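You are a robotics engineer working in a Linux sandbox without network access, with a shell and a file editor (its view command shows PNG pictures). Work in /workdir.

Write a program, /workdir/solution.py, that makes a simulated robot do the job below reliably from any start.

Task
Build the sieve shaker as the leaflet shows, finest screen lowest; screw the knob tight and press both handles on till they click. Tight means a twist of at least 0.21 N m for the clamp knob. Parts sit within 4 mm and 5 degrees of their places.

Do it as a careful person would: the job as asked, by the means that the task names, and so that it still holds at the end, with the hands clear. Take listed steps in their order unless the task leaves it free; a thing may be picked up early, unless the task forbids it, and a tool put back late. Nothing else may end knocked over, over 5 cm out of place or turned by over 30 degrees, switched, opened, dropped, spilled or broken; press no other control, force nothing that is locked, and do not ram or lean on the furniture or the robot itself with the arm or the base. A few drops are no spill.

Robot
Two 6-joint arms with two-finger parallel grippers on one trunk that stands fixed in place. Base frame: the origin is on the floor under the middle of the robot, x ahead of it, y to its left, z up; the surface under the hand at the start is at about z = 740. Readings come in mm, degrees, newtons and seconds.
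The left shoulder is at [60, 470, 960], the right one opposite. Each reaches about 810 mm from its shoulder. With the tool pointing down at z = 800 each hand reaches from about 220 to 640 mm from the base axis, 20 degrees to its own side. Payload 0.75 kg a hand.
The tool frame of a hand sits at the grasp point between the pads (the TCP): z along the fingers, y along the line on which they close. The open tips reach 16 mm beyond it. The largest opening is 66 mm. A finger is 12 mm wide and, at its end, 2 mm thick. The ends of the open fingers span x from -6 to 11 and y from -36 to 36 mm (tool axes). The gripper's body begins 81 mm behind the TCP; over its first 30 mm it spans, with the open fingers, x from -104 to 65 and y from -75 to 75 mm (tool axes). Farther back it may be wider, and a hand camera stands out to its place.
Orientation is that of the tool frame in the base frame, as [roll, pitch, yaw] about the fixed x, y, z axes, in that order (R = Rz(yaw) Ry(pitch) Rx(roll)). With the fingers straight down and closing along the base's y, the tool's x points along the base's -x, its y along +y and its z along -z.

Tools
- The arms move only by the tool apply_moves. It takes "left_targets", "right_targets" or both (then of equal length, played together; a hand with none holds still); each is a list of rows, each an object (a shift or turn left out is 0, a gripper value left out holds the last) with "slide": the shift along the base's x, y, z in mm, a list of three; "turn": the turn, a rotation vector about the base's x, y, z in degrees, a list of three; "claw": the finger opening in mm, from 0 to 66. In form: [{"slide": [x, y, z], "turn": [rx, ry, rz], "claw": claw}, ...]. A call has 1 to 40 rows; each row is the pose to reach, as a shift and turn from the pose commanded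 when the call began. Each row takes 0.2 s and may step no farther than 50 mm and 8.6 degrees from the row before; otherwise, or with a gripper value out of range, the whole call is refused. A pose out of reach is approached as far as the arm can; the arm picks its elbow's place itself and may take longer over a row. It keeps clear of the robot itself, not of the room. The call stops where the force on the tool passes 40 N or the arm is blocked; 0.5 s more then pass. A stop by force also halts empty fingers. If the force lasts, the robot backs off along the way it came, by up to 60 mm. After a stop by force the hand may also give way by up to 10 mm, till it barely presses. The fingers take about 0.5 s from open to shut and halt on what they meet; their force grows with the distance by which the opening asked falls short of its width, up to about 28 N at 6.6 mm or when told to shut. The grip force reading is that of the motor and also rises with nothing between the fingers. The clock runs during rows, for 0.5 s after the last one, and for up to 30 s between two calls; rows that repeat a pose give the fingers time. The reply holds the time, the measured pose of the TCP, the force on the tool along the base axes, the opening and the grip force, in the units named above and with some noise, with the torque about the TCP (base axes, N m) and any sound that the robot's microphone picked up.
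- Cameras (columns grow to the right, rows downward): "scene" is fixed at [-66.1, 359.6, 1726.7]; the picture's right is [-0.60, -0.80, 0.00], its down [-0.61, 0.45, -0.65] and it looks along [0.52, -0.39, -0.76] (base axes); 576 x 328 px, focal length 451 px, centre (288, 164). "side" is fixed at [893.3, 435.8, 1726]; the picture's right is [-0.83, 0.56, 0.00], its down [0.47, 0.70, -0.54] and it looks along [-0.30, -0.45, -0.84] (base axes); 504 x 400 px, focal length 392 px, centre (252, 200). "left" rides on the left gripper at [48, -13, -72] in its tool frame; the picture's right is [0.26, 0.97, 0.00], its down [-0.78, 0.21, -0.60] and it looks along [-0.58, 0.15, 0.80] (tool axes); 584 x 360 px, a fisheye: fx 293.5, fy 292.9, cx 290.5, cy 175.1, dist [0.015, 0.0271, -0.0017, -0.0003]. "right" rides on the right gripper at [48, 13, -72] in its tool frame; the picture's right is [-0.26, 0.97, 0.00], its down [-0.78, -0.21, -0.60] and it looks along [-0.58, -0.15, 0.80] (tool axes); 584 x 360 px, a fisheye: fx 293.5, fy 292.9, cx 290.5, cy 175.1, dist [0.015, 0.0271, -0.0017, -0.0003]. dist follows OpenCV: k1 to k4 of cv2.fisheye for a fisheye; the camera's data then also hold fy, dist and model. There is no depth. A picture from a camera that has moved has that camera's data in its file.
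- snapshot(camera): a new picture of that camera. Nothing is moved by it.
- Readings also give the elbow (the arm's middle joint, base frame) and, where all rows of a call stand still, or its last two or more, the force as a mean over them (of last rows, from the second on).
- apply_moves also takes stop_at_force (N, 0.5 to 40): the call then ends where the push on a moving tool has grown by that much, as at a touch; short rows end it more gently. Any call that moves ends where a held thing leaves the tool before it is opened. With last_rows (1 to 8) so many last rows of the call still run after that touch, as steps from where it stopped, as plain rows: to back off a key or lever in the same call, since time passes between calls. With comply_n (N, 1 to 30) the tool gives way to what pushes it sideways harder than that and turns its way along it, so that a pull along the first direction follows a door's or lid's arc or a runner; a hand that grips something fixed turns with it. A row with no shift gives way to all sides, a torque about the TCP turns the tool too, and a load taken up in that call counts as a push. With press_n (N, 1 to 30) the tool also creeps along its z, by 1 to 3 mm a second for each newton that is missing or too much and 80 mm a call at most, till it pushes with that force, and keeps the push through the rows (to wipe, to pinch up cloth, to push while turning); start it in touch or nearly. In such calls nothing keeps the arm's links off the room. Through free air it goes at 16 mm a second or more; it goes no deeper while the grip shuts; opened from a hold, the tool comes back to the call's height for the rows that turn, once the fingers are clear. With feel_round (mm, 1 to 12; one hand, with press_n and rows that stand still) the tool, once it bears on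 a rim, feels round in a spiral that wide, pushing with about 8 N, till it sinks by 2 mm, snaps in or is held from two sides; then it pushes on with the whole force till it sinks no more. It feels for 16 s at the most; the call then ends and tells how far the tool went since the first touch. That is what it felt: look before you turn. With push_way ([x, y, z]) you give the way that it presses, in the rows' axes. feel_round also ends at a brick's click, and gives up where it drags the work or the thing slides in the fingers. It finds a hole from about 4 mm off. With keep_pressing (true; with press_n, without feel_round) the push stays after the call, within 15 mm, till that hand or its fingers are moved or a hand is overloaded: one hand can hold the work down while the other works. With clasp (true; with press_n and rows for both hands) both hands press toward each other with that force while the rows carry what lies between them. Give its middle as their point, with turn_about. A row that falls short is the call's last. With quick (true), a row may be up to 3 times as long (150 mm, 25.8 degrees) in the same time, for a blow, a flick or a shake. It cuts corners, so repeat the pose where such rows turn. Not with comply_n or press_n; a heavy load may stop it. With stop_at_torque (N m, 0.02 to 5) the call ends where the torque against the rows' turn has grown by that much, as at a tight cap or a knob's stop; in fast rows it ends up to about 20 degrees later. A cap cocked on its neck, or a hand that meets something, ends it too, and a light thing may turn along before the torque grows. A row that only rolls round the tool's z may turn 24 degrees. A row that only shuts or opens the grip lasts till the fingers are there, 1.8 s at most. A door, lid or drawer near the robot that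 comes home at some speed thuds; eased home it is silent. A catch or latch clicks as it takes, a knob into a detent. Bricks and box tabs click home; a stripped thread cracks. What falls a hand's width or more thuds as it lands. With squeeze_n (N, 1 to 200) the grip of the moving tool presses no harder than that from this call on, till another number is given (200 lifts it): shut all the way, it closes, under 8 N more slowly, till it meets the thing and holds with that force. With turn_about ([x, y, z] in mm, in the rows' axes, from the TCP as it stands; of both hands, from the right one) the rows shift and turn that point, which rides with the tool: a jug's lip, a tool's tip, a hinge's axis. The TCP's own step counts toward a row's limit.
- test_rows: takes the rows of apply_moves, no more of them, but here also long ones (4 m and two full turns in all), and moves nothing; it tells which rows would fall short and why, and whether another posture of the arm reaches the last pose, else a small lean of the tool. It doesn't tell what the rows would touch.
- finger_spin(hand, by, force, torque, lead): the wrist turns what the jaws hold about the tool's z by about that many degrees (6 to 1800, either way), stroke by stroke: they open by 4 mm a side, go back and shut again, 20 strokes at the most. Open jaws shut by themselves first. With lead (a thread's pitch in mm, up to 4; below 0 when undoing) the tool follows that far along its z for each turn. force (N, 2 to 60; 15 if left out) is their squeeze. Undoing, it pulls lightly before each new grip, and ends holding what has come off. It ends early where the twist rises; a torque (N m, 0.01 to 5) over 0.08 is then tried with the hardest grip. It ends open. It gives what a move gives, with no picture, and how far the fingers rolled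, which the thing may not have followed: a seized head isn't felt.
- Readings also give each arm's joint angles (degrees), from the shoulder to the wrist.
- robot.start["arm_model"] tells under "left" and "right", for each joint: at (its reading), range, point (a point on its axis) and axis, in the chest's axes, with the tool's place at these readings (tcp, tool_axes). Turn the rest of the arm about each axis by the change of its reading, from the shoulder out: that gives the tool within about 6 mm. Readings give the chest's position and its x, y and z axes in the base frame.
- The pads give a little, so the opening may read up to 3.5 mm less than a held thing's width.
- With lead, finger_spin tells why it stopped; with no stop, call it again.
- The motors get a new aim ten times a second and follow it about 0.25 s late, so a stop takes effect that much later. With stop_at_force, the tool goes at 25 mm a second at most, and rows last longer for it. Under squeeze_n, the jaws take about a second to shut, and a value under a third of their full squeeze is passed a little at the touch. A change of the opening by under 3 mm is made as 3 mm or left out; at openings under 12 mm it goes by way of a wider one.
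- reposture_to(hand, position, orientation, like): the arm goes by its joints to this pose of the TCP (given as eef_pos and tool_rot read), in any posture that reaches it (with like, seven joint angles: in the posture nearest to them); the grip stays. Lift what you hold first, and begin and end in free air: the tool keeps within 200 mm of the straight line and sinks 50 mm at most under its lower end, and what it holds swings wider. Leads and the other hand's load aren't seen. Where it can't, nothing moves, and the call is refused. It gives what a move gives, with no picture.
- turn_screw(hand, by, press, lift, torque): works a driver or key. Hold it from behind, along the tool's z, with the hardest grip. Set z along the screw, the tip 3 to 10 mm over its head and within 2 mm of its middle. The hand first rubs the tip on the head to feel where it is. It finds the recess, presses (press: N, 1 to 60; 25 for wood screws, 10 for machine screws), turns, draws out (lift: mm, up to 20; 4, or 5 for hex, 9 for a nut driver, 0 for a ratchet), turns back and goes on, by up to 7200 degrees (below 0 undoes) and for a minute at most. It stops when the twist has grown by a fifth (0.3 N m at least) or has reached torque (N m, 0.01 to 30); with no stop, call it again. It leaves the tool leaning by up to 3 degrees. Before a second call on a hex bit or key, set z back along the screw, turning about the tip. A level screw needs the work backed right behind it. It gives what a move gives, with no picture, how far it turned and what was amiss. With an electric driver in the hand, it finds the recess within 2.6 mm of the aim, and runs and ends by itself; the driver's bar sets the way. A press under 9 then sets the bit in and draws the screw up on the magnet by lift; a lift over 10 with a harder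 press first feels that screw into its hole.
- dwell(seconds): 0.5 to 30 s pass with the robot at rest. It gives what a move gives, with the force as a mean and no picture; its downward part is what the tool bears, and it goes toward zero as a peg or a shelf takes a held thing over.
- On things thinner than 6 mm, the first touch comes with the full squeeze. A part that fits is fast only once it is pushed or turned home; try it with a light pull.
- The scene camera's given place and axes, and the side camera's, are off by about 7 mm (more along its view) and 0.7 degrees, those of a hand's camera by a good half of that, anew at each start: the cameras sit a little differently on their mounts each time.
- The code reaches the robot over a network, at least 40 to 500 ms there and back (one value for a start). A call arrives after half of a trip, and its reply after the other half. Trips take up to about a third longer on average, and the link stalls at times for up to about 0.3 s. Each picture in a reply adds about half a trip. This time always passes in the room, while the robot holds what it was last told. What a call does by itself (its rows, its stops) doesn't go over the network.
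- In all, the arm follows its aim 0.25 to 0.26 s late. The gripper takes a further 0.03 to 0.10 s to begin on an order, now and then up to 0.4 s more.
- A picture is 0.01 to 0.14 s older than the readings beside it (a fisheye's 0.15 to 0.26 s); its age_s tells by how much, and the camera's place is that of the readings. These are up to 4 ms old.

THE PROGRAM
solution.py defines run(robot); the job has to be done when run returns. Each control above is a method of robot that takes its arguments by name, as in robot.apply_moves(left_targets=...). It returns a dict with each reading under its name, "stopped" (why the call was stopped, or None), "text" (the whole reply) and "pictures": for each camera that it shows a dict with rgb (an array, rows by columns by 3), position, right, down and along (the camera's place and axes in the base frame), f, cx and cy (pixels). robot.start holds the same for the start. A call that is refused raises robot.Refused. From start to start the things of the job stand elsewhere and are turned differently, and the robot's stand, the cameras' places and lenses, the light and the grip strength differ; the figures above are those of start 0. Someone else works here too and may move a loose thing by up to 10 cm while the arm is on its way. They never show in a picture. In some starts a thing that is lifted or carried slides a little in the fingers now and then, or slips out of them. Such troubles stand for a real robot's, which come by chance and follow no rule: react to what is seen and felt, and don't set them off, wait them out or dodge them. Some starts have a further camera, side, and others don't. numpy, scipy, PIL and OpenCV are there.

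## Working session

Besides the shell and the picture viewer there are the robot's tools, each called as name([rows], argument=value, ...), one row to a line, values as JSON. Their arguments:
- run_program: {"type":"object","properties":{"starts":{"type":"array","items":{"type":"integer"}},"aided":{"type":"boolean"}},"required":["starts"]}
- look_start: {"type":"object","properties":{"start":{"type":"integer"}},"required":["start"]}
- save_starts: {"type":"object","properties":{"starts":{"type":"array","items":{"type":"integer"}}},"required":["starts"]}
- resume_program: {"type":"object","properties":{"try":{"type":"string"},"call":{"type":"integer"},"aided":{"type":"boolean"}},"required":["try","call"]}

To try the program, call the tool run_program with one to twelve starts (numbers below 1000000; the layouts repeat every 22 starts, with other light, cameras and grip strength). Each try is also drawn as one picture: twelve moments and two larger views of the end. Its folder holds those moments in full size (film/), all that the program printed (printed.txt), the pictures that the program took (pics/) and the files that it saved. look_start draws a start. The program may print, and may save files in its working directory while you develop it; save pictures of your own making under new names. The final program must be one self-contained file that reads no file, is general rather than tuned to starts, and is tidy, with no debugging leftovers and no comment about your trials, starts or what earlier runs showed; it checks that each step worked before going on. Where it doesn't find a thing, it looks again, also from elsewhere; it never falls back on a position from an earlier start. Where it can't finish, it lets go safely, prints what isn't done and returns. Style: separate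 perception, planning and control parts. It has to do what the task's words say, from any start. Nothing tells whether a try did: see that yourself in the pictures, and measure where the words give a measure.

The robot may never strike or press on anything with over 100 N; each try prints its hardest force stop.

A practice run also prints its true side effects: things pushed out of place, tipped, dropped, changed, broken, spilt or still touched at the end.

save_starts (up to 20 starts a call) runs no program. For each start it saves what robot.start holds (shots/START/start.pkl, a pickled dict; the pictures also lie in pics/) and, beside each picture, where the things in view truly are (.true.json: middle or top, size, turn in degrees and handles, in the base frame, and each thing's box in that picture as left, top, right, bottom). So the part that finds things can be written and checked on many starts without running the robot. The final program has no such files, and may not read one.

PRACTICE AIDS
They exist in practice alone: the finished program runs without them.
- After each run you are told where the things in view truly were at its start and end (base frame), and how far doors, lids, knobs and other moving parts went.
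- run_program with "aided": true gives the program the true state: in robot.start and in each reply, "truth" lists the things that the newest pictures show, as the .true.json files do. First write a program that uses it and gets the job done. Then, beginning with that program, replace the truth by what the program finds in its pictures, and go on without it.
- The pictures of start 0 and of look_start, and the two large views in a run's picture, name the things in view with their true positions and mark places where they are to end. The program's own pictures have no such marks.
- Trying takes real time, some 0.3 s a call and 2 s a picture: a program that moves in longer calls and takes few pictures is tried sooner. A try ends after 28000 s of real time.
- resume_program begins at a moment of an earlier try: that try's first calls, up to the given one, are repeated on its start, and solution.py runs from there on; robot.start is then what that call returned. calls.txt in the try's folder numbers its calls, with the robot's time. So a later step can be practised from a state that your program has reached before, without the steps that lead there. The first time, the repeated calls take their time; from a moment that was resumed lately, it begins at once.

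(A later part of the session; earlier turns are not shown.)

```bash
cd /workdir; cat src/c_perception.py
```

```text
# ======================================================================================
# Perception
# ======================================================================================

# Brightness, redness and yellowness (differences of logarithms) against the table's: mean and spread.
COLOURS = {"table": ((0, 0, 0), (0.28, 0.035, 0.055)),
           "board": ((0, 0.18, 0.24), (0.35, 0.04, 0.08)),
           "steel": ((0.25, -0.13, -0.1), (0.3, 0.04, 0.06)),
           "blue": ((0.2, -0.6, -0.62), (0.5, 0.18, 0.15)),
           "yellow": ((0.5, 0.03, 0.95), (0.4, 0.12, 0.35)),
           "red": ((-0.2, 0.7, -0.03), (0.5, 0.22, 0.1)),
           "green": ((0.3, -0.68, 0.31), (0.45, 0.14, 0.1)),
           "beech": ((0.35, 0.05, 0.21), (0.4, 0.06, 0.09)),
           "white": ((0.85, -0.13, -0.19), (0.2, 0.05, 0.08)),
           "black": ((-0.55, -0.14, -0.15), (0.4, 0.05, 0.08)),
           "walnut": ((-0.35, 0.14, 0.13), (0.35, 0.06, 0.08))}

# How far a pose may be off, as x, y, z and the turns about them.
ON_TABLE = np.array([5, 5, 0.7, 0.3, 0.3, 5])
BEFORE_HAND = np.array([5, 5, 2, 0.3, 0.3, 5])
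IN_HAND = np.array([2.5, 2.5, 2.5, 3, 3, 5])
KNOWN = np.array([4, 4, 3, 0.5, 0.5, 2])
SEATED = np.array([2, 2, 3, 0.3, 0.3, 5])
ASKEW = np.array([4, 4, 4, 4, 4, 5])
PROPPED = np.array([6, 6, 7, 9, 9, 5])
ON_ITS_SIDE = np.array([1, 5, 5, 12, 1.5, 1])
UNCALIBRATED = np.array([6, 6, 9, 3.5, 3.5, 5])


class View:
    """One picture from a hand camera, with the arm's joints and the held parts (shape, pose) at that time."""

    def __init__(self, picture, model, joints, opening):
        self.model, self.joints, self.opening = model, joints, opening
        self.focal = np.array([picture["f"], picture.get("fy", picture["f"])])
        self.centre = np.array([picture["cx"], picture["cy"]])
        self.bend = np.r_[np.array(picture["dist"], float)[::-1], 1.0]
        self.rgb = cv2.GaussianBlur(np.asarray(picture["rgb"], np.float32), (0, 0), 0.7)
        self.size = np.array(self.rgb.shape[1::-1])
        self.free = np.ones(self.rgb.shape[:2], np.uint8)
        self.table_tone = None
        self.held = []
        self.forget()

    def forget(self):
        """Drops what was worked out from the picture, and takes the camera's pose anew from the arm's model."""
        self._edge_maps, self._likeness = {}, None
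        self.update_pose()

    def update_pose(self):
        self.pose = self.model.camera_pose(self.joints)
        self.eye = self.pose[:3, 3]

    def lens(self, points):
        """The pixels of points given in the camera's frame."""
        off_axis = np.maximum(np.hypot(points[..., 0], points[..., 1]), 1e-9)
        angle = np.minimum(np.arctan2(off_axis, points[..., 2]), 1.6)
        return points[..., :2] * (angle * np.polyval(self.bend, angle * angle) / off_axis)[..., None] * self.focal + self.centre

    def pixels(self, points):
        return self.lens((points - self.eye) @ self.pose[:3, :3])

    def pixels_and_normals(self, points, tangents):
        pixels = self.pixels(points)
        along = self.pixels(points + 0.05 * tangents) - pixels
        along /= np.maximum(np.linalg.norm(along, axis=-1, keepdims=True), 1e-9)
        return pixels, along[..., ::-1] * (-1, 1)

    def _cells(self, pixels):
        cells = np.clip(np.rint(pixels), 0, self.size - 1).astype(int)
        return cells[..., 1], cells[..., 0]

    def shows(self, pixels):
        return self.free[self._cells(pixels)] > 0

    def mask_robot(self, other_arm):
        """Marks the picture's rim, the hand's own fingers and the other arm's balls as unusable."""
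        self.free[:] = 0
        self.free[2:-2, 2:-2] = 1
        for piece in (FINGER_OUTLINE[:, :2], FINGER_OUTLINE[:, 1:3], FINGER_OUTLINE[:, 2:]):
            for corners in both_fingers(piece.reshape(-1, 3), self.opening):
                filled = np.linspace(corners[:, None], corners[None], 5).reshape(-1, 3)
                outline = cv2.convexHull(np.rint(self.lens(apply(inverse(self.model.seat()), filled))).astype(np.int32))
                cv2.fillConvexPoly(self.free, outline, 0)
        local = apply(inverse(self.pose), other_arm[:, :3])
        for point, pixel, radius in zip(local, self.lens(local), other_arm[:, 3]):
            if point[2] > 0:
                cv2.circle(self.free, tuple(int(c) for c in pixel), int(self.focal[0] * max(radius, 5) / norm(point)), 0, -1)
        self.free = cv2.erode(self.free, np.ones((5, 5), np.uint8))

    def tones(self):
        red, green, blue = np.log(self.rgb + 4).transpose(2, 0, 1)
        return np.dstack([green, red - green, green - blue])

    def shade(self, pixels):
        return np.log(self.rgb[self._cells(pixels)][..., 0] + 4)

    def table_tones(self):
        """The tones at places where the table is to be seen."""
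        places = np.mgrid[340:720:8, -560:400:8, TABLE:TABLE + 1].reshape(3, -1).T
        pixels = self.pixels(places)
        return self.tones()[self._cells(pixels[self.shows(pixels)])]

    def likeness(self, colour, pixels):
        """How likely it is that the pixels have this colour rather than another."""
        if self._likeness is None:
            tones = self.tones() - np.float32(self.table_tone)
            chances = {name: np.exp(-0.5 * (((tones - np.float32(mean)) / np.float32(spread)) ** 2).sum(2)) / np.float32(np.prod(spread))
                       for name, (mean, spread) in COLOURS.items()}
            total = sum(chances.values()) + 0.3
            self._likeness = {name: np.uint8(255 * chance / total + 0.5) * self.free for name, chance in chances.items()}
        return self._likeness[colour][self._cells(pixels)] / 255

    @staticmethod
    def _contrasts(rgb):
        return np.stack([rgb.mean(-1), 2 * (rgb[..., 0] - rgb[..., 1]), 2 * (rgb[..., 1] - rgb[..., 2])], -1)

    def edgeness(self, pixels, normals, blur):
        """From 0 to 1: how clearly an edge runs across these normals near these pixels."""
        if not self._edge_maps:
            image = self._contrasts(np.log(self.rgb + 25))
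            dx, dy = (cv2.Sobel(image, cv2.CV_32F, *order, scale=1 / 8) for order in ((1, 0), (0, 1)))
            xx, xy, yy = (cv2.GaussianBlur((a * b).sum(2), (0, 0), 1.0) for a, b in ((dx, dx), (dx, dy), (dy, dy)))
            ways = [(np.cos(k * np.pi / 8), np.sin(k * np.pi / 8)) for k in range(8)]
            across = np.array([c * c * xx + 2 * c * s * xy + s * s * yy for c, s in ways], np.float32)
            self._edge_maps[0] = np.uint8(255 * np.clip((3 * across - 2 * (xx + yy)) / (xx + yy + 0.03 ** 2), 0, 1)) * self.free
        if blur not in self._edge_maps:
            self._edge_maps[blur] = np.array([cv2.GaussianBlur(layer, (0, 0), blur) for layer in self._edge_maps[0]])
        way = np.rint(np.arctan2(normals[..., 1], normals[..., 0]) * 8 / np.pi).astype(int) % 8
        return self._edge_maps[blur][(way, *self._cells(pixels))] / 255

    def nearest_edges(self, pixels, normals, reach):
        """The offset along each normal of the best edge within reach, and a weight for it."""
        offsets = np.arange(-reach - 1, reach + 1.01, 0.5)
        profile = 0
        for aside in (-1, 0, 1):
            grid = np.float32((pixels + aside * normals[:, ::-1] * (-1, 1))[:, None] + normals[:, None] * offsets[:, None])
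            profile = profile + cv2.remap(self.rgb, grid[..., 0], grid[..., 1], cv2.INTER_CUBIC, borderMode=cv2.BORDER_REPLICATE) / 3
        profile = self._contrasts(profile) / (profile.mean((1, 2), keepdims=True) + 25)
        slope = np.linalg.norm(profile[:, 2:] - profile[:, :-2], axis=2)
        before, here, after, offsets = slope[:, :-2], slope[:, 1:-1], slope[:, 2:], offsets[2:-2]
        merit = np.where((here >= after) & (here > before), np.sqrt(here) * np.exp(-(offsets / reach) ** 2), 0)
        best = (np.arange(len(pixels)), merit.argmax(1))
        refined = 0.25 * (before - after)[best] / np.minimum((before - 2 * here + after)[best], -1e-9)
        return offsets[best[1]] + np.clip(refined, -0.5, 0.5), (merit[best] > 0) * here[best] / (here[best] + 0.04)


FINGER_EDGES = (((9.0, -0.1, 15.0), (-0.9, -0.1, 15.1), 4, 45), ((-0.9, -0.1, 15.1), (-21.7, 5.65, -41.9), 24, 33),
                ((8.6, 2.3, 15.35), (18.3, 23.1, -33.1), 24, 0), ((2.9, 2.0, -4.6), (10.4, 5.9, -42.3), 16, 45))


def measure_seat(model, views):
    """Finds how the camera sits on the hand from the fingers' edges in its pictures."""
    outlines = []
    for view in views:
        view.free[:] = 1
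        groups = [(line_points(*both_fingers(np.array([first, last]), view.opening)[finger], count))
                  for first, last, count, least_opening in FINGER_EDGES for finger in (0, 1)
                  if view.opening >= least_opening or (finger == 0) != (model.sign > 0)]
        outlines.append([np.vstack(part) for part in zip(*groups)])

    def project(view, outline, step):
        view.pose = pose(model.drawn_seat[:3, 3] + step[:3], turn(step[3:]) @ model.drawn_seat[:3, :3])
        view.eye = view.pose[:3, 3]
        return view.pixels_and_normals(*outline)

    shifts = np.mgrid[-10:10.1, -10:10.1, -10:10.1].reshape(3, -1).T
    merit = -0.0003 * (shifts ** 2).sum(1)
    for view, (points, tangents) in zip(views, outlines):
        seen = project(view, (points - shifts[:, None], tangents), np.zeros(6))
        merit += view.edgeness(*seen, 3).mean(1) / len(views)
    step, spread = np.r_[shifts[merit.argmax()], 0, 0, 0], model.ERROR_SPREAD[model.SEAT]
    for reach in (8, 6, 4, 3, 2, 2):
        information, pull = np.diag(spread ** -2.0), -step / spread ** 2
        for view, outline in zip(views, outlines):
            pixels, normals = project(view, outline, step)
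            offsets, weights = view.nearest_edges(pixels, normals, reach)
            weights = weights ** 2 / (1 + (5 * offsets / reach) ** 2) ** 2 * ((pixels > 4) & (pixels < view.size - 5)).all(1) / 4
            slopes = np.array([((project(view, outline, step + 0.01 * e)[0] - pixels) * normals).sum(1) / 0.01 for e in np.eye(6)])
            information, pull = information + (slopes * weights) @ slopes.T, pull + slopes @ (weights * offsets)
        step = step + np.linalg.solve(information, pull)
    model.error[model.SEAT] = step
    for view in views:
        view.forget()


class Fit:
    """A pose found in a picture, with how well edges and colour bear it out."""

    def __init__(self, found, edges=0.0, colour=0.0, seen=0.0, information=None, pull=None):
        self.pose, self.edges, self.colour, self.seen = found, edges, colour, seen
        self.information, self.pull = information, pull

    @property
    def merit(self):
        return self.edges + 0.5 * self.colour


Edges = collections.namedtuple("Edges", "points tangents own seen")
Hit = collections.namedtuple("Hit", "weight view fit spread middle")


def visible_edges(view, members, frame, others):
    """The edges, in the given frame, of a rigid group of (shape, pose in that frame); `own` marks the first member's."""
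    eye = apply(inverse(frame), view.eye)
    found = []
    for index, (shape, seat) in enumerate(members):
        points, tangents = shape.edges(apply(inverse(seat), eye))
        points, tangents = apply(seat, points), tangents @ seat[:3, :3].T
        keep = np.ones(len(points), bool)
        for other, (body, place) in enumerate(members):
            keep &= ~body.hides(apply(inverse(place), points), apply(inverse(place), eye), -0.25 if other == index else -0.1)
        found.append((points[keep], tangents[keep], np.full(keep.sum(), index == 0)))
    points, tangents, own = (np.concatenate(part) for part in zip(*found))
    world = apply(frame, points)
    keep = view.shows(view.pixels(world))
    for body, place in others:
        keep &= ~body.hides(apply(inverse(place), world), apply(inverse(place), view.eye), 1.0)
    return Edges(points[keep], tangents[keep], own[keep], keep.mean())


def thinned(edges, count):
    """So many points with their tangents, half of them the first member's where it has enough."""
    order = np.random.default_rng(0).permutation(len(edges.points))
    own, rest = order[edges.own[order]], order[~edges.own[order]]
    some = np.r_[own[:count // 2], rest, own[count // 2:]][:count]
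    return edges.points[some], edges.tangents[some]


def colour_match(view, thing, places, axes):
    """How much more the thing's colour shows on it than around it, were it at these places with these axes."""
    up = np.broadcast_to(axes[..., 2], places.shape)
    across = np.cross(up, axes[..., 0] if thing.shape is BASE else view.eye - places)
    across /= np.linalg.norm(across, axis=1, keepdims=True)
    facing = np.stack([np.cross(across, up), across, up], 1)
    shares = []
    for points, colours in ((thing.shape.skin, {thing.colour}), (thing.shape.around, {thing.colour, "white"})):
        pixels = view.pixels(places[:, None] + points @ facing)
        shares.append(sum(view.likeness(colour, pixels) for colour in colours).sum(1)
                      / np.maximum(view.shows(pixels).sum(1), 0.6 * len(points)))
    return shares[0] - shares[1]


def fit(view, thing, guess, spread, others=(), riders=()):
    """Fits a thing (with the things that ride on it) to a picture, starting from a guessed pose."""
    members = [(thing.shape, np.eye(4))] + list(riders)
    edges = visible_edges(view, members, guess, others)
    if len(edges.points) < 12:
        return Fit(guess)
    frame = nudged(guess, scatter_search(view, thing, guess, spread, *thinned(edges, 120)))
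    pixel = norm(view.eye - frame[:3, 3]) / view.focal[0]
    for reach in (4, 3, 2, 1.5):
        reach *= max(1.0, 0.5 / pixel)
        points, tangents, own, seen = visible_edges(view, members, frame, others)
        if len(points) < 12:
            return Fit(guess)
        pixels, normals = view.pixels_and_normals(apply(frame, points), tangents @ frame[:3, :3].T)
        offsets, strengths = view.nearest_edges(pixels, normals, reach)
        shifts = np.array([((view.pixels(apply(frame, points + 0.01 * e)) - pixels) * normals).sum(1) / 0.01 for e in np.eye(3)]).T
        slopes = np.c_[shifts, np.radians(np.cross(points, shifts))]
        step, strayed = np.zeros(6), difference(guess, frame)
        for _ in range(3):
            left = offsets - slopes @ step
            weights = strengths ** 2 / (1 + (2.5 * left / reach) ** 2) ** 2 / max(1.0, 0.5 / pixel) ** 2
            information = (slopes.T * weights) @ slopes
            step = np.linalg.solve(information + np.diag(spread ** -2.0), slopes.T @ (weights * offsets) - strayed / spread ** 2)
        frame = nudged(frame, step)
    clarity = view.edgeness(*view.pixels_and_normals(apply(frame, points), tangents @ frame[:3, :3].T), 0)
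    clarity = min(clarity.mean(), clarity[own].mean() if own.sum() >= 20 else 1)
    colour = colour_match(view, thing, frame[None, :3, 3], frame[:3, :3])[0]
    return Fit(frame, clarity, colour, seen, information, slopes.T @ (weights * (offsets - slopes @ step)))
< truncated lines 272-311 >
...ch, -720:560:pitch, TABLE:TABLE + 1].reshape(3, -1).T
    merits = np.zeros((len(rests), len(spots)))
    for row, rest in zip(merits, rests):
        places = spots + rest[:3, 3]
        pixels = view.pixels(places + thing.shape.skin[:, 2].mean() * rest[:3, 2])
        shown = (np.linalg.norm(places - view.eye, axis=1) < 680) & ((pixels > 0) & (pixels < view.size)).all(1)
        row[shown] = colour_match(view, thing, places[shown], rest[:3, :3])
    found, merit = [], merits.max(0)
    while len(found) < count and merit.max() > 0.12:
        best = merit.argmax()
        found.append(shifted(rests[merits[:, best].argmax()], spots[best]))
        merit[np.linalg.norm(spots - spots[best], axis=1) < max(thing.shape.radius, 30)] = 0
    return found


def right_way_round(views, frame):
    """A lying handle's pose or its reverse, whichever has the seam where the shade of the wood changes."""
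    def seam_step(view, frame):
        side = bearing(apply(inverse(frame), view.eye))
        bands = [skin_points([(12.5, HANDLE.SEAM + way * off, side, 90, 7) for off in (2, 3.5, 5)]) for way in (-1, 1)]
        under, over = (view.shade(view.pixels(apply(frame, band))) for band in bands)
        return abs(np.median(under - over))

    reverse = frame @ pose(HANDLE.height * UP, about_y(180))
    return max((frame, reverse), key=lambda frame: sum(seam_step(view, frame) for view in views))


class Sighting:
    """Where a thing lay relative to a hand camera, kept for calibrating the arm."""

    def __init__(self, view, thing, found):
        self.model, self.joints, self.thing = view.model, view.joints, thing
        information = found.information + np.diag(np.array([30, 30, 30, 8, 8, 8.0]) ** -2)
        self.seen = inverse(view.pose) @ nudged(found.pose, np.linalg.solve(information, found.pull))
        slack = 0.4 + 0.002 * norm(self.seen[:3, 3])
        covariance = 2 * np.linalg.inv(information) + np.diag(np.array([slack] * 3 + [0.35] * 3) ** 2)
        self.whiten = np.linalg.cholesky(np.linalg.inv(covariance)).T

    def misfit(self, camera, stand):
        """The weighted gap to a thing that stands on the table at x, y and heading."""
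        found = camera @ self.seen
        heading = bearing(found[:, 0])
        heading += wrapped(stand[2] - heading, 180) if self.thing.shape is BASE else 0
        return self.whiten @ difference(found, pose((stand[0], stand[1], TABLE), about_z(heading)))


def calibrate(models, sightings, rounds):
    """Fits the arms' errors so that all sightings put each thing at one place, flat on the table."""
    count = ArmModel.SEAT.start
    things = list(dict.fromkeys(sighting.thing for sighting in sightings))
    stands = np.zeros((len(things), 3))
    for index, thing in enumerate(things):
        seen = [s.model.camera_pose(s.joints) @ s.seen for s in sightings if s.thing is thing]
        stands[index] = *np.median([found[:2, 3] for found in seen], 0), bearing(seen[-1][:, 0])
    spread = np.r_[np.tile(ArmModel.ERROR_SPREAD[:count], len(models)), np.full(stands.size, 1e3)]
    for remaining in range(rounds, 0, -1):
        information = np.diag(spread ** -2.0)
        pull = -np.r_[np.concatenate([model.error[:count] for model in models]), np.zeros(stands.size)] / spread ** 2
        cameras = {}
        for s in sightings:
            if id(s.joints) not in cameras:
                tweaks = np.vstack([0 * s.model.error, 0.01 * np.eye(len(s.model.error))[:count]])
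                cameras[id(s.joints)] = [s.model.camera_pose(s.joints, s.model.error + tweak) for tweak in tweaks]
            camera, *tweaked = cameras[id(s.joints)]
            stand = stands[things.index(s.thing)]
            gap = s.misfit(camera, stand)
            slopes = (np.array([s.misfit(other, stand) for other in tweaked] + [s.misfit(camera, stand + e) for e in 0.01 * np.eye(3)]) - gap) / 0.01
            cells = np.r_[models.index(s.model) * count + np.arange(count), len(models) * count + 3 * things.index(s.thing) + np.arange(3)]
            weight = 1 / (1 + gap @ gap / (3.0 * remaining) ** 2)
            information[np.ix_(cells, cells)] += weight * slopes @ slopes.T
            pull[cells] -= weight * slopes @ gap
        step = np.linalg.solve(information, pull)
        for index, model in enumerate(models):
            model.error[:count] += step[index * count:(index + 1) * count]
        stands += step[len(models) * count:].reshape(-1, 3)


class World:
    """What the hand cameras have shown of the parts."""

    CELL = 5.0
    CORNER = np.array([200.0, -800.0])

    def __init__(self, models):
        self.models = models
        self.base = Thing("base", BASE, "board")
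        self.screens = [Thing(f"{grade} screen", SCREEN, colour)
                        for grade, colour in (("fine", "blue"), ("medium", "yellow"), ("coarse", "red"))]
        self.cover, self.pan = Thing("cover", COVER, "green"), Thing("pan", PAN, "steel")
        self.hoops = [Thing("hoop", HOOP, "beech") for _ in range(3)]
        self.washer, self.knob = Thing("washer", WASHER, "white"), Thing("knob", KNOB, "black")
        self.handles = [Thing("handle", HANDLE, "walnut") for _ in range(2)]
        self.things = [*self.screens, self.cover, self.base, *self.hoops, self.pan, self.washer, self.knob, *self.handles]
        self.sightings = []
        self.table_tones = {}
        self.leaflet_distance = np.full((160, 300), 1e3, np.float32)

    def located(self, besides=()):
        return [thing for thing in self.things if thing.pose is not None and thing not in besides]

    def riders(self):
        return [thing for thing in self.things if thing.on_base is not None]

    def put(self, thing, frame):
        thing.pose = frame
        if thing is self.base:
            for rider in self.riders():
                rider.pose = frame @ rider.on_base

    def stand_base(self, frame, anchor=(0, 0, 0)):
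        """Stands the base upright, keeping this point of it where a measured pose has it."""
        level = upright(frame)
        self.put(self.base, shifted(level, apply(frame, anchor) - apply(level, anchor)))

    def attach(self, thing, on_base):
        thing.on_base, thing.pose = on_base, self.base.pose @ on_base

    def members(self, thing):
        """What moves with a thing, as (shape, pose on it)."""
        return [(ROD, np.eye(4))] + [(rider.shape, rider.on_base) for rider in self.riders()] if thing is self.base else []

    def fit(self, view, thing, guess, spread):
        """Fits a thing, allowing for what hides it; the base is fitted with all that is on it."""
        others = self.located([thing] + (self.riders() if thing is self.base else []))
        spread = spread * [1, 1, 1, 1, 1, 4 if thing is self.knob else 1]
        return fit(view, thing, guess, spread, [(other.shape, other.pose) for other in others] + view.held, self.members(thing))

    @staticmethod
    def credible(thing, found, least_seen=0.3):
        plain = thing.shape in (PAN, KNOB, BASE)
        return found.seen >= least_seen and found.edges >= (0.33 if plain else 0.42) and found.merit >= (0.5 if plain else 0.6)

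    def track(self, view, thing, spread=BEFORE_HAND):
        """Looks for a thing near where it was; tells whether it is there."""
        stands = thing.stands
        found = self.fit(view, thing, upright(thing.pose), spread) if stands else self.fit(view, thing, thing.pose, ASKEW)
        if self.credible(thing, found):
            self.put(thing, upright(found.pose, min(found.pose[2, 3], TABLE + 5)) if stands else found.pose)
        return self.credible(thing, found)

    def fit_base(self, view):
        """Fits the base with all that is on it, near where it was or else as far off as it may have been moved."""
        base, level = self.base, upright(self.base.pose)
        fits = [self.fit(view, base, level, BEFORE_HAND)]
        if fits[0].edges < 0.48:
            steps, guesses = np.mgrid[-114:115:6, -114:115:6, :1, :1, :1, :1].reshape(6, -1).T, []
            for guess in (spun(level, angle) for angle in range(-90, 90, 6)):
                edges = visible_edges(view, [(BASE, np.eye(4))] + self.members(base), guess, [])
                if len(edges.points) >= 12:
                    merit = agreement(view, base, guess, steps, *thinned(edges, 90), 3)
                    guesses.append((merit.max(), nudged(guess, steps[merit.argmax()])))
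            fits += [self.fit(view, base, guess, BEFORE_HAND) for _, guess in sorted(guesses, key=lambda pair: -pair[0])[:5]]
        return max(fits, key=lambda found: found.edges * min(found.seen, 0.5))

    def fit_seated(self, view, thing, seat):
        """Fits the base and a part near its seat in one picture; the part is askew where that fits clearly better."""
        guess = pose(seat, upright(inverse(self.base.pose) @ thing.pose)[:3, :3])
        base = self.fit(view, self.base, self.base.pose, KNOWN)
        if base.edges < 0.43 or base.seen < 0.1:
            return Fit(None)
        self.stand_base(base.pose, seat)
        level, askew = (self.fit(view, thing, base.pose @ guess, spread) for spread in (SEATED, ASKEW))
        found = askew if askew.edges > level.edges + 0.05 else level
        found.pose = self.base.pose @ inverse(base.pose) @ found.pose
        return found

    def is_taken(self, thing, frame):
        """Whether another thing is known to be where this one would."""
        core = apply(frame, ring_points(np.clip(0.5 * thing.shape.radius, 7, 30), 5, 8)[0])
        for other in self.located([thing]):
            apart = other.place - frame[:3, 3]
            if norm(apart[:2]) < min(other.shape.radius, 55) and abs(apart[2]) < (15 if other.shape is thing.shape else 6):
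                return True
            if other.shape.distance(apply(inverse(other.pose), core)).min() < 0:
                return True
        return False

    def guesses(self, view, thing, anyhow):
        """Poses at which to try a thing, with their spreads: upright on the table, or anyhow, also on its seat."""
        for rests, spread in postures(thing.shape)[:None if anyhow else 1]:
            free = [guess for guess in candidates(view, thing, 30 if anyhow else 7, rests) if not self.is_taken(thing, guess)]
            for guess in free[:8 if anyhow else 3]:
                yield guess, spread
        if anyhow and thing.seat is not None:
            yield self.base.pose @ pose(thing.seat), KNOWN

    def search(self, views, thing, anyhow=False):
        """Looks for a thing all over the table in these pictures; returns the fits of the pose that most agree on."""
        hits = []
        for view in views:
            for guess, spread in self.guesses(view, thing, anyhow):
                found = self.fit(view, thing, guess, spread)
                likely = self.credible(thing, found, 0.5) or spread is KNOWN and found.edges > 0.45
                if likely and not self.is_taken(thing, found.pose) and self.leaflet_gap(found.pose[:2, 3]) > 0:
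                    weight = found.merit ** 3 * found.seen * (0.75 if spread is PROPPED else 1)
                    hits.append(Hit(weight, view, found, spread, apply(found.pose, thing.shape.height / 2 * UP)))
        hits.sort(key=lambda hit: hit.weight)
        groups = [{hit.view: hit for hit in hits if hit.spread is centre.spread and norm(hit.middle - centre.middle) < 8}.values() for centre in hits]
        group = max((group for group in groups if len(group) > anyhow), key=lambda group: sum(hit.weight for hit in group), default=[])
        if group:
            best = max(group, key=lambda hit: hit.fit.seen * hit.fit.edges / norm(hit.view.eye - hit.middle)).fit.pose
            if thing.shape is HANDLE and tilt(best) > 60:
                best = right_way_round([hit.view for hit in group], best)
            self.put(thing, upright(best) if is_standing(best) else best)
        return {hit.view: hit.fit for hit in group}

    def survey(self, views):
        """Finds all the parts, and calibrates the arms further on each large one."""
        self.first_calibration(views)
        self.map_leaflet(views)
        for thing in self.things:
            fits = self.search(views, thing)
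            if fits and thing.shape.radius > 40:
                self.sightings += [Sighting(view, thing, found) for view, found in fits.items() if found.seen > 0.55 and found.edges > 0.45]
                self.recalibrate(views, 2)
        for thing in self.located():
            for view in sorted(views, key=lambda view: -norm(view.eye - thing.place))[-4:]:
                self.track(view, thing, ON_TABLE)

    def first_calibration(self, views):
        """Calibrates the arms on the brightly coloured discs, which can be found while the cameras are far off."""
        levels = [pose(height * UP) for height in range(-54, 55, 18)]
        for model in self.models:
            own = [view for view in views if view.model is model]
            self.table_tones[model] = np.median(np.vstack([view.table_tones() for view in own]), 0)
        for view in views:
            view.table_tone = self.table_tones[view.model]
            for thing in self.screens + [self.cover]:
                fits = [fit(view, thing, guess, UNCALIBRATED) for guess in candidates(view, thing, 2, levels)]
                found = max(fits, key=lambda found: found.merit, default=Fit(None))
                if found.seen > 0.6 and found.edges > 0.52 and found.colour > 0.5:
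                    self.sightings.append(Sighting(view, thing, found))
        self.recalibrate(views, 5)

    def recalibrate(self, views, rounds):
        if self.sightings:
            calibrate(self.models, self.sightings, rounds)
        for view in views:
            view.update_pose()

    def map_leaflet(self, views):
        """Marks the ground that shows as white paper in most of the pictures."""
        cells = np.indices(self.leaflet_distance.shape).transpose(1, 2, 0) * self.CELL + self.CORNER
        places = np.dstack([cells, np.full(cells.shape[:2], TABLE)])
        paper = shown = 0
        for view in views:
            pixels = view.pixels(places)
            paper, shown = paper + view.likeness("white", pixels), shown + view.shows(pixels)
        covered = cv2.morphologyEx(np.uint8((paper > 0.6 * shown) & (shown > 1)), cv2.MORPH_CLOSE, np.ones((5, 5), np.uint8))
        count, labels, stats, _ = cv2.connectedComponentsWithStats(covered * (cells[..., 0] > 600).astype(np.uint8))
        if count > 1:
            ground = np.ones(covered.shape, np.uint8)
            cv2.fillConvexPoly(ground, cv2.convexHull(cv2.findNonZero(np.uint8(labels == 1 + stats[1:, cv2.CC_STAT_AREA].argmax()))), 0)
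            self.leaflet_distance = self.CELL * cv2.distanceTransform(ground, cv2.DIST_L2, 5)

    def leaflet_gap(self, points):
        cells = np.clip(np.rint((points[..., :2] - self.CORNER) / self.CELL), 0, np.array(self.leaflet_distance.shape) - 1).astype(int)
        return self.leaflet_distance[cells[..., 0], cells[..., 1]]
```

```bash
cd /workdir; cat src/d_planning.py
```

```text
# ======================================================================================
# Planning
# ======================================================================================

class Hold:
    """How a part is held: the tool's point `pad` meets it at `height`, and `aside` from its axis.

    A grip is the fingers' lean and the side of the axis; the fingers close along the part's x.
    """

    SPARE_GRIPS = [(lean, 0) for lean in (55, -42, 90, -90, -65, 115, 135)]  # for a part that lies on its side

    def __init__(self, pad, height, width, leans, aside=0.0, standoff=70.0):
        self.pad, self.height, self.width, self.aside = np.array(pad, float), height, width, aside
        self.opening, self.standoff = width + 20, standoff
        self.grips = list(itertools.product(leans, (-1, 1) if aside else (0,)))
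        self.rank = collections.defaultdict(lambda: len(leans), zip(leans, itertools.count()))

    def tool(self, frame, grip):
        """The tool's pose on a part that has this pose."""
        lean, side = grip
        axes = tool_axes(90, lean)
        return frame @ pose(np.array([-side * self.aside, 0, self.height]) - axes @ self.pad, axes)


HOLDS = {PAN: Hold((4, 0, 7), 20.5, 20, (53, 56, 50, 44, 36)),
         SCREEN: Hold((4, 0, 7), 22, 22, (45, 52, 38, 58, 30)),
         COVER: Hold((4, 0, 7), 21.5, 31, (45, 52, 38, 58, 30)),
         HOOP: Hold((4, 0, 7), 20, 5.5, (45, 52, 38, 58, 30), aside=52.2),
         WASHER: Hold((6, 0, 11), 7, 28, (38, 45, 30, 20)),
         KNOB: Hold((0, 0, 9), 22, 33, (0, 20, 35, 48), standoff=50),
         HANDLE: Hold((4, 0, 7), 36, 27, (45, 52, 38, 60, 30, 20))}
PEG_HOLD = Hold((4, 0, 9), BASE.PEG_TOP - 7, 8, (40, 30, 48, 20))
FINGERTIP_PRESS = Hold((4, 0, 15.3), HANDLE.height, -20, (0, 8, 16, 24), standoff=30)
UPRIGHT_GRIP = (0, 0)
LIFT = 30.0

Choice = collections.namedtuple("Choice", "cost frame")


class Socket:
    """A part's place on the rod or on a peg: the height of its foot there, and how deep its bore lies over its foot."""

    def __init__(self, seat, recess=0.0, centre=(0.0, 0.0), top=BASE.ROD_TOP):
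        self.seat, self.entry, self.centre, self.top = seat, top - recess, centre, top
        self.part = None

    def at(self, height):
        return np.array([*self.centre, height])


def facing(place, heading):
    """The upright pose of a part that the fingers take along this heading."""
    return pose(place, about_z(heading - 90))


def eased(rows):
    """Shares of a way, one a row, that start and end slowly."""
    time = np.linspace(0, 1, int(1.3 * rows) + 2)[1:]
    return time - 0.5 * np.sin(2 * np.pi * time) / (2 * np.pi)


def leg(model, first, last, step):
    """Joint readings, one a row, that take the tool straight where the wrist allows it, and else along an arc."""
    ends = model.read_pose(first), model.read_pose(last)
    way = difference(*ends)
    rows = max(norm(way[:3]) / step, norm(way[3:]) / 6, abs(last - first).max() / 10)
    path = [model.read_joints(blend(*ends, share)) for share in eased(rows)]
    if min(map(model.room, path)) > min(model.room(first), model.room(last), 0) - 4 and abs(np.diff([first] + path, axis=0)).max() < 22:
        return path
    arc = [model.read_pose(first + share * (last - first)) for share in np.linspace(0, 1, 5)]
    moves = np.array([difference(one, other) for one, other in zip(arc, arc[1:])])
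    rows = max(rows, 4 * np.linalg.norm(moves[:, :3], axis=1).max() / step, 4 * np.linalg.norm(moves[:, 3:], axis=1).max() / 6)
    return list(first + eased(rows)[:, None] * (last - first))


class Planner:
    """Chooses holds, free spots, viewpoints and paths that keep clear of all that the world holds."""

    MARGIN = 25.0

    def __init__(self, world):
        self.world = world

    def gaps(self, balls, besides=(), other_arm=None):
        """For each set of balls, its clearance from the table, the leaflet, each near thing and the other arm."""
        points, radii = balls[..., :3], balls[..., 3]
        distances = [points[..., 2] - TABLE, self.world.leaflet_gap(points) - 5]
        for thing in self.world.located(besides):
            if (np.linalg.norm(points[..., :2] - thing.place[:2], axis=-1) - radii).min() < thing.shape.radius + 100:
                distances.append(thing.shape.distance(apply(inverse(thing.pose), points)))
        if other_arm is not None:
            some = np.vstack([other_arm[other_arm[:, 3] > 1], other_arm[other_arm[:, 3] <= 1][::6]])
            distances.append((np.linalg.norm(points[..., None, :] - some[:, :3], axis=-1) - some[:, 3]).min(-1) - 20)
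        return (np.array(distances) - radii).min(-1)

    def cost(self, model, tools, hand, besides=(), other_arm=None):
        """Zero where the arm reaches these poses with room all round; infinite where it cannot take them."""
        joints = [model.joints_for(tool) for tool in tools]
        room = min(map(model.room, joints))
        if room < 0:
            return np.inf
        gaps = self.gaps(np.array([arm_balls(model, stop, hand) for stop in joints]), besides, other_arm).min(1)
        if gaps.min() < 0.5:
            return np.inf
        return (np.maximum(14 - gaps, 0) ** 2).sum() / 12 + max(12 - room, 0) ** 2 / 20

    def rise(self, thing, frame):
        """How far a thing has to be lifted from this pose to come free of the rod and the pegs."""
        foot = apply(inverse(self.world.base.pose), frame[:3, 3])
        posts = [((0, 0), BASE.ROD_TOP)] + [(peg, BASE.PEG_TOP) for peg in BASE.pegs]
        return LIFT + max([0] + [top - foot[2] for centre, top in posts if norm(foot[:2] - centre) < thing.shape.radius])

    def is_hidden(self, thing, place, eye):
        """Whether another thing stands between the eye and a small thing at this place."""
        frames = [(other.shape, inverse(other.pose)) for other in self.world.located([thing]) if thing.shape.radius < 30]
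        return any(shape.hides(apply(frame, [place]), apply(frame, eye), 4)[0] for shape, frame in frames if shape is not BASE)

    def choices(self, model, thing, frame, grips=None, hold=None, spins=None):
        """For each grip, the best turn of the thing about its axis for the hand to take it from this pose or leave it there."""
        hold = hold or HOLDS[thing.shape]
        hand = gripper_balls(model, hold.opening)
        lying = abs(tilt(frame) - 90) < 30
        ahead = bearing((-UP if lying else direction(bearing(frame[:3, 3] - model.shoulder))) @ frame[:3, :3]) - 90
        swings = (0, -9, 9) if lying else np.arange(-80, 81, 10) if spins is None else wrapped(spins - ahead)
        heights = np.arange(self.rise(thing, frame) if hold is not FINGERTIP_PRESS else 0, 0, -35)
        best = {}
        for grip, swing in itertools.product(hold.grips if grips is None else grips, swings):
            turned = spun(frame, ahead + swing + 180 * (lying and grip[0] < 0))
            tool = hold.tool(turned, grip)
            stops = [backed(tool, share * hold.standoff) for share in (0, 0.5, 1)] + [shifted(tool, height * UP) for height in heights]
            cost = self.cost(model, stops, hand, [thing]) + (swing / 40) ** 2 + 0.5 * hold.rank[grip[0]]
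            if cost < best.get(grip, (np.inf,))[0]:
                cost += 6 * self.is_hidden(thing, apply(frame, hold.height * UP), apply(stops[2], model.seat()[:3, 3]))
            if cost < best.get(grip, (np.inf,))[0]:
                best[grip] = Choice(cost, turned)
        return best

    def picks(self, model, thing, grips=None):
        """The ways to take a thing from where it is; the knob is taken by its flats unless it lies on one."""
        flats = np.arange(0, 360, 60) if thing.shape is KNOB else None
        return self.choices(model, thing, upright(thing.pose) if thing.stands else thing.pose, grips, spins=flats)

    def mounts(self, model, thing, socket):
        """The ways to lower a thing onto its socket; the knob has to lie along the wrist's roll."""
        seat = pose(apply(self.world.base.pose, socket.at(socket.seat)))
        return self.choices(model, thing, seat, [UPRIGHT_GRIP] if thing.shape is KNOB else None)

    @staticmethod
    def common_grip(takes, leaves):
        """The cheapest grip that serves at both ends, with its cost."""
        return min(((takes[grip].cost + leaves[grip].cost, grip) for grip in takes if grip in leaves), default=(np.inf, None))

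    def free_spots(self, thing, near, keep_clear=()):
        """Places on the table with room for the thing, the roomier and the nearer to the given point first."""
        spots = np.mgrid[390:680:15, -600:400:15, TABLE:TABLE + 1].reshape(3, -1).T
        bodies = [(other.shape, other.pose) for other in self.world.located([thing])] + list(keep_clear)
        room = np.min([self.world.leaflet_gap(spots)] + [shape.distance(apply(inverse(frame), spots + 5 * UP)) for shape, frame in bodies], 0)
        room -= thing.shape.radius
        penalty = np.linalg.norm(spots[:, :2] - near[:2], axis=1) + 4 * np.maximum(45 - room, 0)
        penalty[room < 10] = np.inf
        while np.isfinite(penalty.min()):
            spot = spots[penalty.argmin()]
            yield pose(spot)
            penalty[np.linalg.norm(spots - spot, axis=1) < 25] = np.inf

    def shift(self, model, thing, taker, wanted, keep_clear=()):
        """How one arm can set the thing where the taker gets it with a wanted grip: cost, grip and new pose.

        A fallen thing that cannot be stood up at once is laid so that it can be stood up next.
        """
        hold, found = HOLDS[thing.shape], []
        fallen = tilt(thing.pose) > 60
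        takes = self.picks(model, thing, hold.grips + hold.SPARE_GRIPS * fallen)
        near = (model.shoulder + taker.shoulder) / 2 + ((340, 60, 0) if model is not taker else (400, 150 * model.sign, 0))
        spots = list(itertools.islice(self.free_spots(thing, near, keep_clear), 30 if takes else 0))
        next_grips = {grip: Choice(0, None) for grip in hold.grips}
        for frame in spots + [spot @ rest for spot in spots[:15] for rest in on_its_side(thing.shape, 45) * fallen]:
            leaves = self.choices(model, thing, frame, list(takes))
            cost, grip = self.common_grip(takes, leaves)
            if grip is not None:
                then = wanted if is_standing(frame) else next_grips
                cost += self.common_grip(self.choices(taker, thing, frame, list(then)), then)[0] + 20 * (then is next_grips)
            if np.isfinite(cost):
                found.append((cost, grip, leaves[grip].frame))
            if len(found) == 3 + 3 * fallen:
                break
        return min(found, key=lambda way: way[0], default=(np.inf, None, None))

    def rake(self, model, thing):
        """Tool poses that set the shut fingertips on a wide thing's near rim and draw it nearer, or None."""
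        _, radius, _, rim = thing.shape.solids[0]
        hand, others, ways = gripper_balls(model, 0), self.world.located([thing]), []
        for veer, lean, swing, length in itertools.product((0, -30, 30), (50, 57, 42), (0, 25, -25, 45, -45), (80, 45)):
            heading = bearing(thing.place - model.shoulder) + veer
            pull, axes = -direction(heading), tool_axes(heading + swing, lean)
            tool = pose(thing.place + (radius - 11) * pull + (rim - 2) * UP - axes @ FINGERTIP_PRESS.pad, axes)
            tools = [shifted(tool, shift) for shift in (35 * UP, 0, length * pull, length * pull + 35 * UP)]
            end = thing.place + length * pull + 5 * UP
            if all(other.shape.distance(apply(inverse(other.pose), end)) > thing.shape.radius for other in others):
                ways.append((self.cost(model, tools, hand, [thing]) + abs(veer) / 10 - length / 10, tools))
        cost, tools = min(ways, key=lambda way: way[0], default=(np.inf, None))
        return tools if np.isfinite(cost) and radius > 40 else None

    def viewpoints(self, model, target, distance, dip, other_arm):
        """Poses from which the hand's camera looks down at the target between the open fingers."""
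        hand = gripper_balls(model, 66)
        for swing in (0, 25, -25, 50, -50):
            heading = bearing(target - model.shoulder) + swing
            sight = about_z(heading) @ about_y(dip)[:, 0]
            axes = tool_axes(heading + 9 * model.sign, 62 - dip)
            tools = [pose(target - (distance + more) * sight - axes @ model.seat()[:3, 3], axes) for more in range(0, 300, 30)]
            yield from itertools.islice((tool for tool in tools if self.cost(model, [tool], hand, (), other_arm) < 3), 1)

    @staticmethod
    def raised(model, joints, height, back):
        """The joints that hold the tool at least this high and this much nearer to the shoulder, or nearer still if need be."""
        tool = model.true_pose(joints)
        inward = -direction(bearing(tool[:3, 3] - model.shoulder))
        for more in range(0, 160, 20):
            found = model.joints_for(shifted(tool, max(height - tool[2, 3], 0) * UP + (back + more) * inward))
            if model.room(found) > 0:
                return found
        return joints

    def detours(self, model, start, goal):
        """Lists of stops between start and goal, the shortest first."""
        yield []
        for height, back in ((880, 0), (930, 0), (930, 50), (980, 0), (980, 60), (1030, 0), (1030, 80)):
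            up, over = self.raised(model, start, height, back), self.raised(model, goal, height, 0)
            yield from ([up], [over], [up, over])
            if back:
                yield [up, self.raised(model, goal, height, back)]
        chance = np.random.default_rng(0)
        for _ in range(30):
            up, over = (self.raised(model, end, chance.uniform(820, 1060), chance.uniform(0, 80)) for end in (start, goal))
            yield [up, np.clip((up + over) / 2 + chance.normal((0, -10, 10, 0, 0, 0), 12), model.LOW, model.HIGH), over]

    def route(self, model, start, goal, hand, other_arm, step):
        """Rows of joints for a short way with a margin all round, or None; near its ends the margin may be less."""
        def rows(stops, step):
            return [joints for first, last in zip(stops, stops[1:]) for joints in leg(model, first, last, step)]

        best = (np.inf, None)
        for vias in self.detours(model, start, goal):
            stops = [start, *vias, goal]
            path = [start] + rows(stops, 20)
            places = np.array([model.read_pose(joints)[:3, 3] for joints in path])
            length = np.linalg.norm(np.diff(places, axis=0), axis=1).sum()
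            if length > best[0] - 30:
                continue
            gaps = self.gaps(np.array([arm_balls(model, joints, hand) for joints in path]), (), other_arm)
            from_start, from_goal = (np.linalg.norm(places - end, axis=1) for end in places[[0, -1]])
            needed = np.minimum(np.minimum(gaps[:, :1] + 0.2 * from_start, gaps[:, -1:] + 0.2 * from_goal) - 1.5, self.MARGIN)
            lack = np.maximum(needed - gaps, 0)
            if (lack < np.maximum(0.5 * needed, 2)).all():
                best = min(best, (length + 40 * lack.max(), stops), key=lambda way: way[0])
                if not lack.any() and len(vias) < 2:
                    break
        return best[1] and rows(best[1], step)

    def near_peg(self, model):
        base = self.world.base
        return min((apply(base.pose, [*peg, 0]) for peg in BASE.pegs), key=lambda peg: norm(peg - model.shoulder))

    def towed(self, peg, pull):
        """The poses through which the base trails when a peg is pulled along a line."""
        frame = self.world.base.pose
        on_base = apply(inverse(frame), peg)
        poses = []
        for share in np.linspace(0, 1, int(norm(pull) / 20) + 2)[1:]:
            tail = apply(frame, -on_base)
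            axes = about_z(bearing(peg + share * pull - tail) - bearing(on_base))
            frame = pose(peg + share * pull - axes @ on_base, axes)
            poses.append(frame)
        return poses

    def tows(self, model, farthest):
        """Pulls on the near peg that leave the base across the arm and within reach: penalty, end, swept poses, things in the way."""
        base, peg = self.world.base, self.near_peg(model)
        loose = self.world.located([base] + self.world.riders())
        outline = BASE.edges(UP * 1e4)[0][:, :2]
        outline = np.c_[outline, np.full(len(outline), 5)]
        ways = []
        for end in np.mgrid[440:660:20, -560:-140:20, TABLE:TABLE + 1].reshape(3, -1).T:
            swept = self.towed(peg, end - peg)
            reach = norm((swept[-1][:3, 3] - model.shoulder)[:2])
            rim = np.array([apply(frame, outline) for frame in swept])
            if not 440 < reach < farthest or rim[..., 0].min() < 350 or norm(end - peg) < 20:
                continue
            if self.world.leaflet_gap(rim).min() < min(12, self.world.leaflet_gap(rim[0]).min()) or self.world.leaflet_gap(swept[-1][:3, 3]) < 150:
                continue
            blocking = [thing for thing in loose if min(BASE.distance(apply(inverse(frame), thing.place + 5 * UP)) for frame in swept)
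                        < thing.shape.radius + 14]
            askew = abs(wrapped(bearing(swept[-1][:, 0]) - bearing(swept[-1][:3, 3] - model.shoulder) - 90, 180))
            ways.append((10 * len(blocking) + askew / 8 + (askew / 20) ** 2 + norm(end - peg) / 40, end, swept, blocking))
        return sorted(ways, key=lambda way: way[0])

    def towing_hand(self, model, frame, place, grip, swing, blocking):
        """The cost and the pose of the hand on the peg at this place, were the base to have this pose."""
        base, now = self.world.base, self.world.base.pose
        tool = PEG_HOLD.tool(facing(place, bearing(place - model.shoulder) + swing), grip)
        self.world.put(base, frame)
        cost = self.cost(model, [tool, backed(tool, PEG_HOLD.standoff)], gripper_balls(model, PEG_HOLD.opening), blocking)
        self.world.put(base, now)
        return Choice(cost + (swing / 40) ** 2, tool)

    def tow(self, model, farthest):
        """The best way to tow the base: hand poses, swept poses and things in the way."""
        best = (np.inf, None, None, None)
        for (penalty, end, swept, blocking), grip in itertools.product(self.tows(model, farthest)[:16], PEG_HOLD.grips):
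            if penalty + 3 > best[0]:
                break
            stops = list(zip([self.world.base.pose] + swept, np.linspace(self.near_peg(model), end, len(swept) + 1)))
            first, last = (min(range(-60, 61, 15), key=lambda swing: self.towing_hand(model, *stop, grip, swing, blocking).cost)
                           for stop in (stops[0], stops[-1]))
            costs, tools = zip(*(self.towing_hand(model, *stop, grip, swing, blocking)
                                 for stop, swing in zip(stops, np.linspace(first, last, len(stops)))))
            best = min(best, (penalty + max(costs), tools, swept, blocking), key=lambda way: way[0])
        return best[1:]
```

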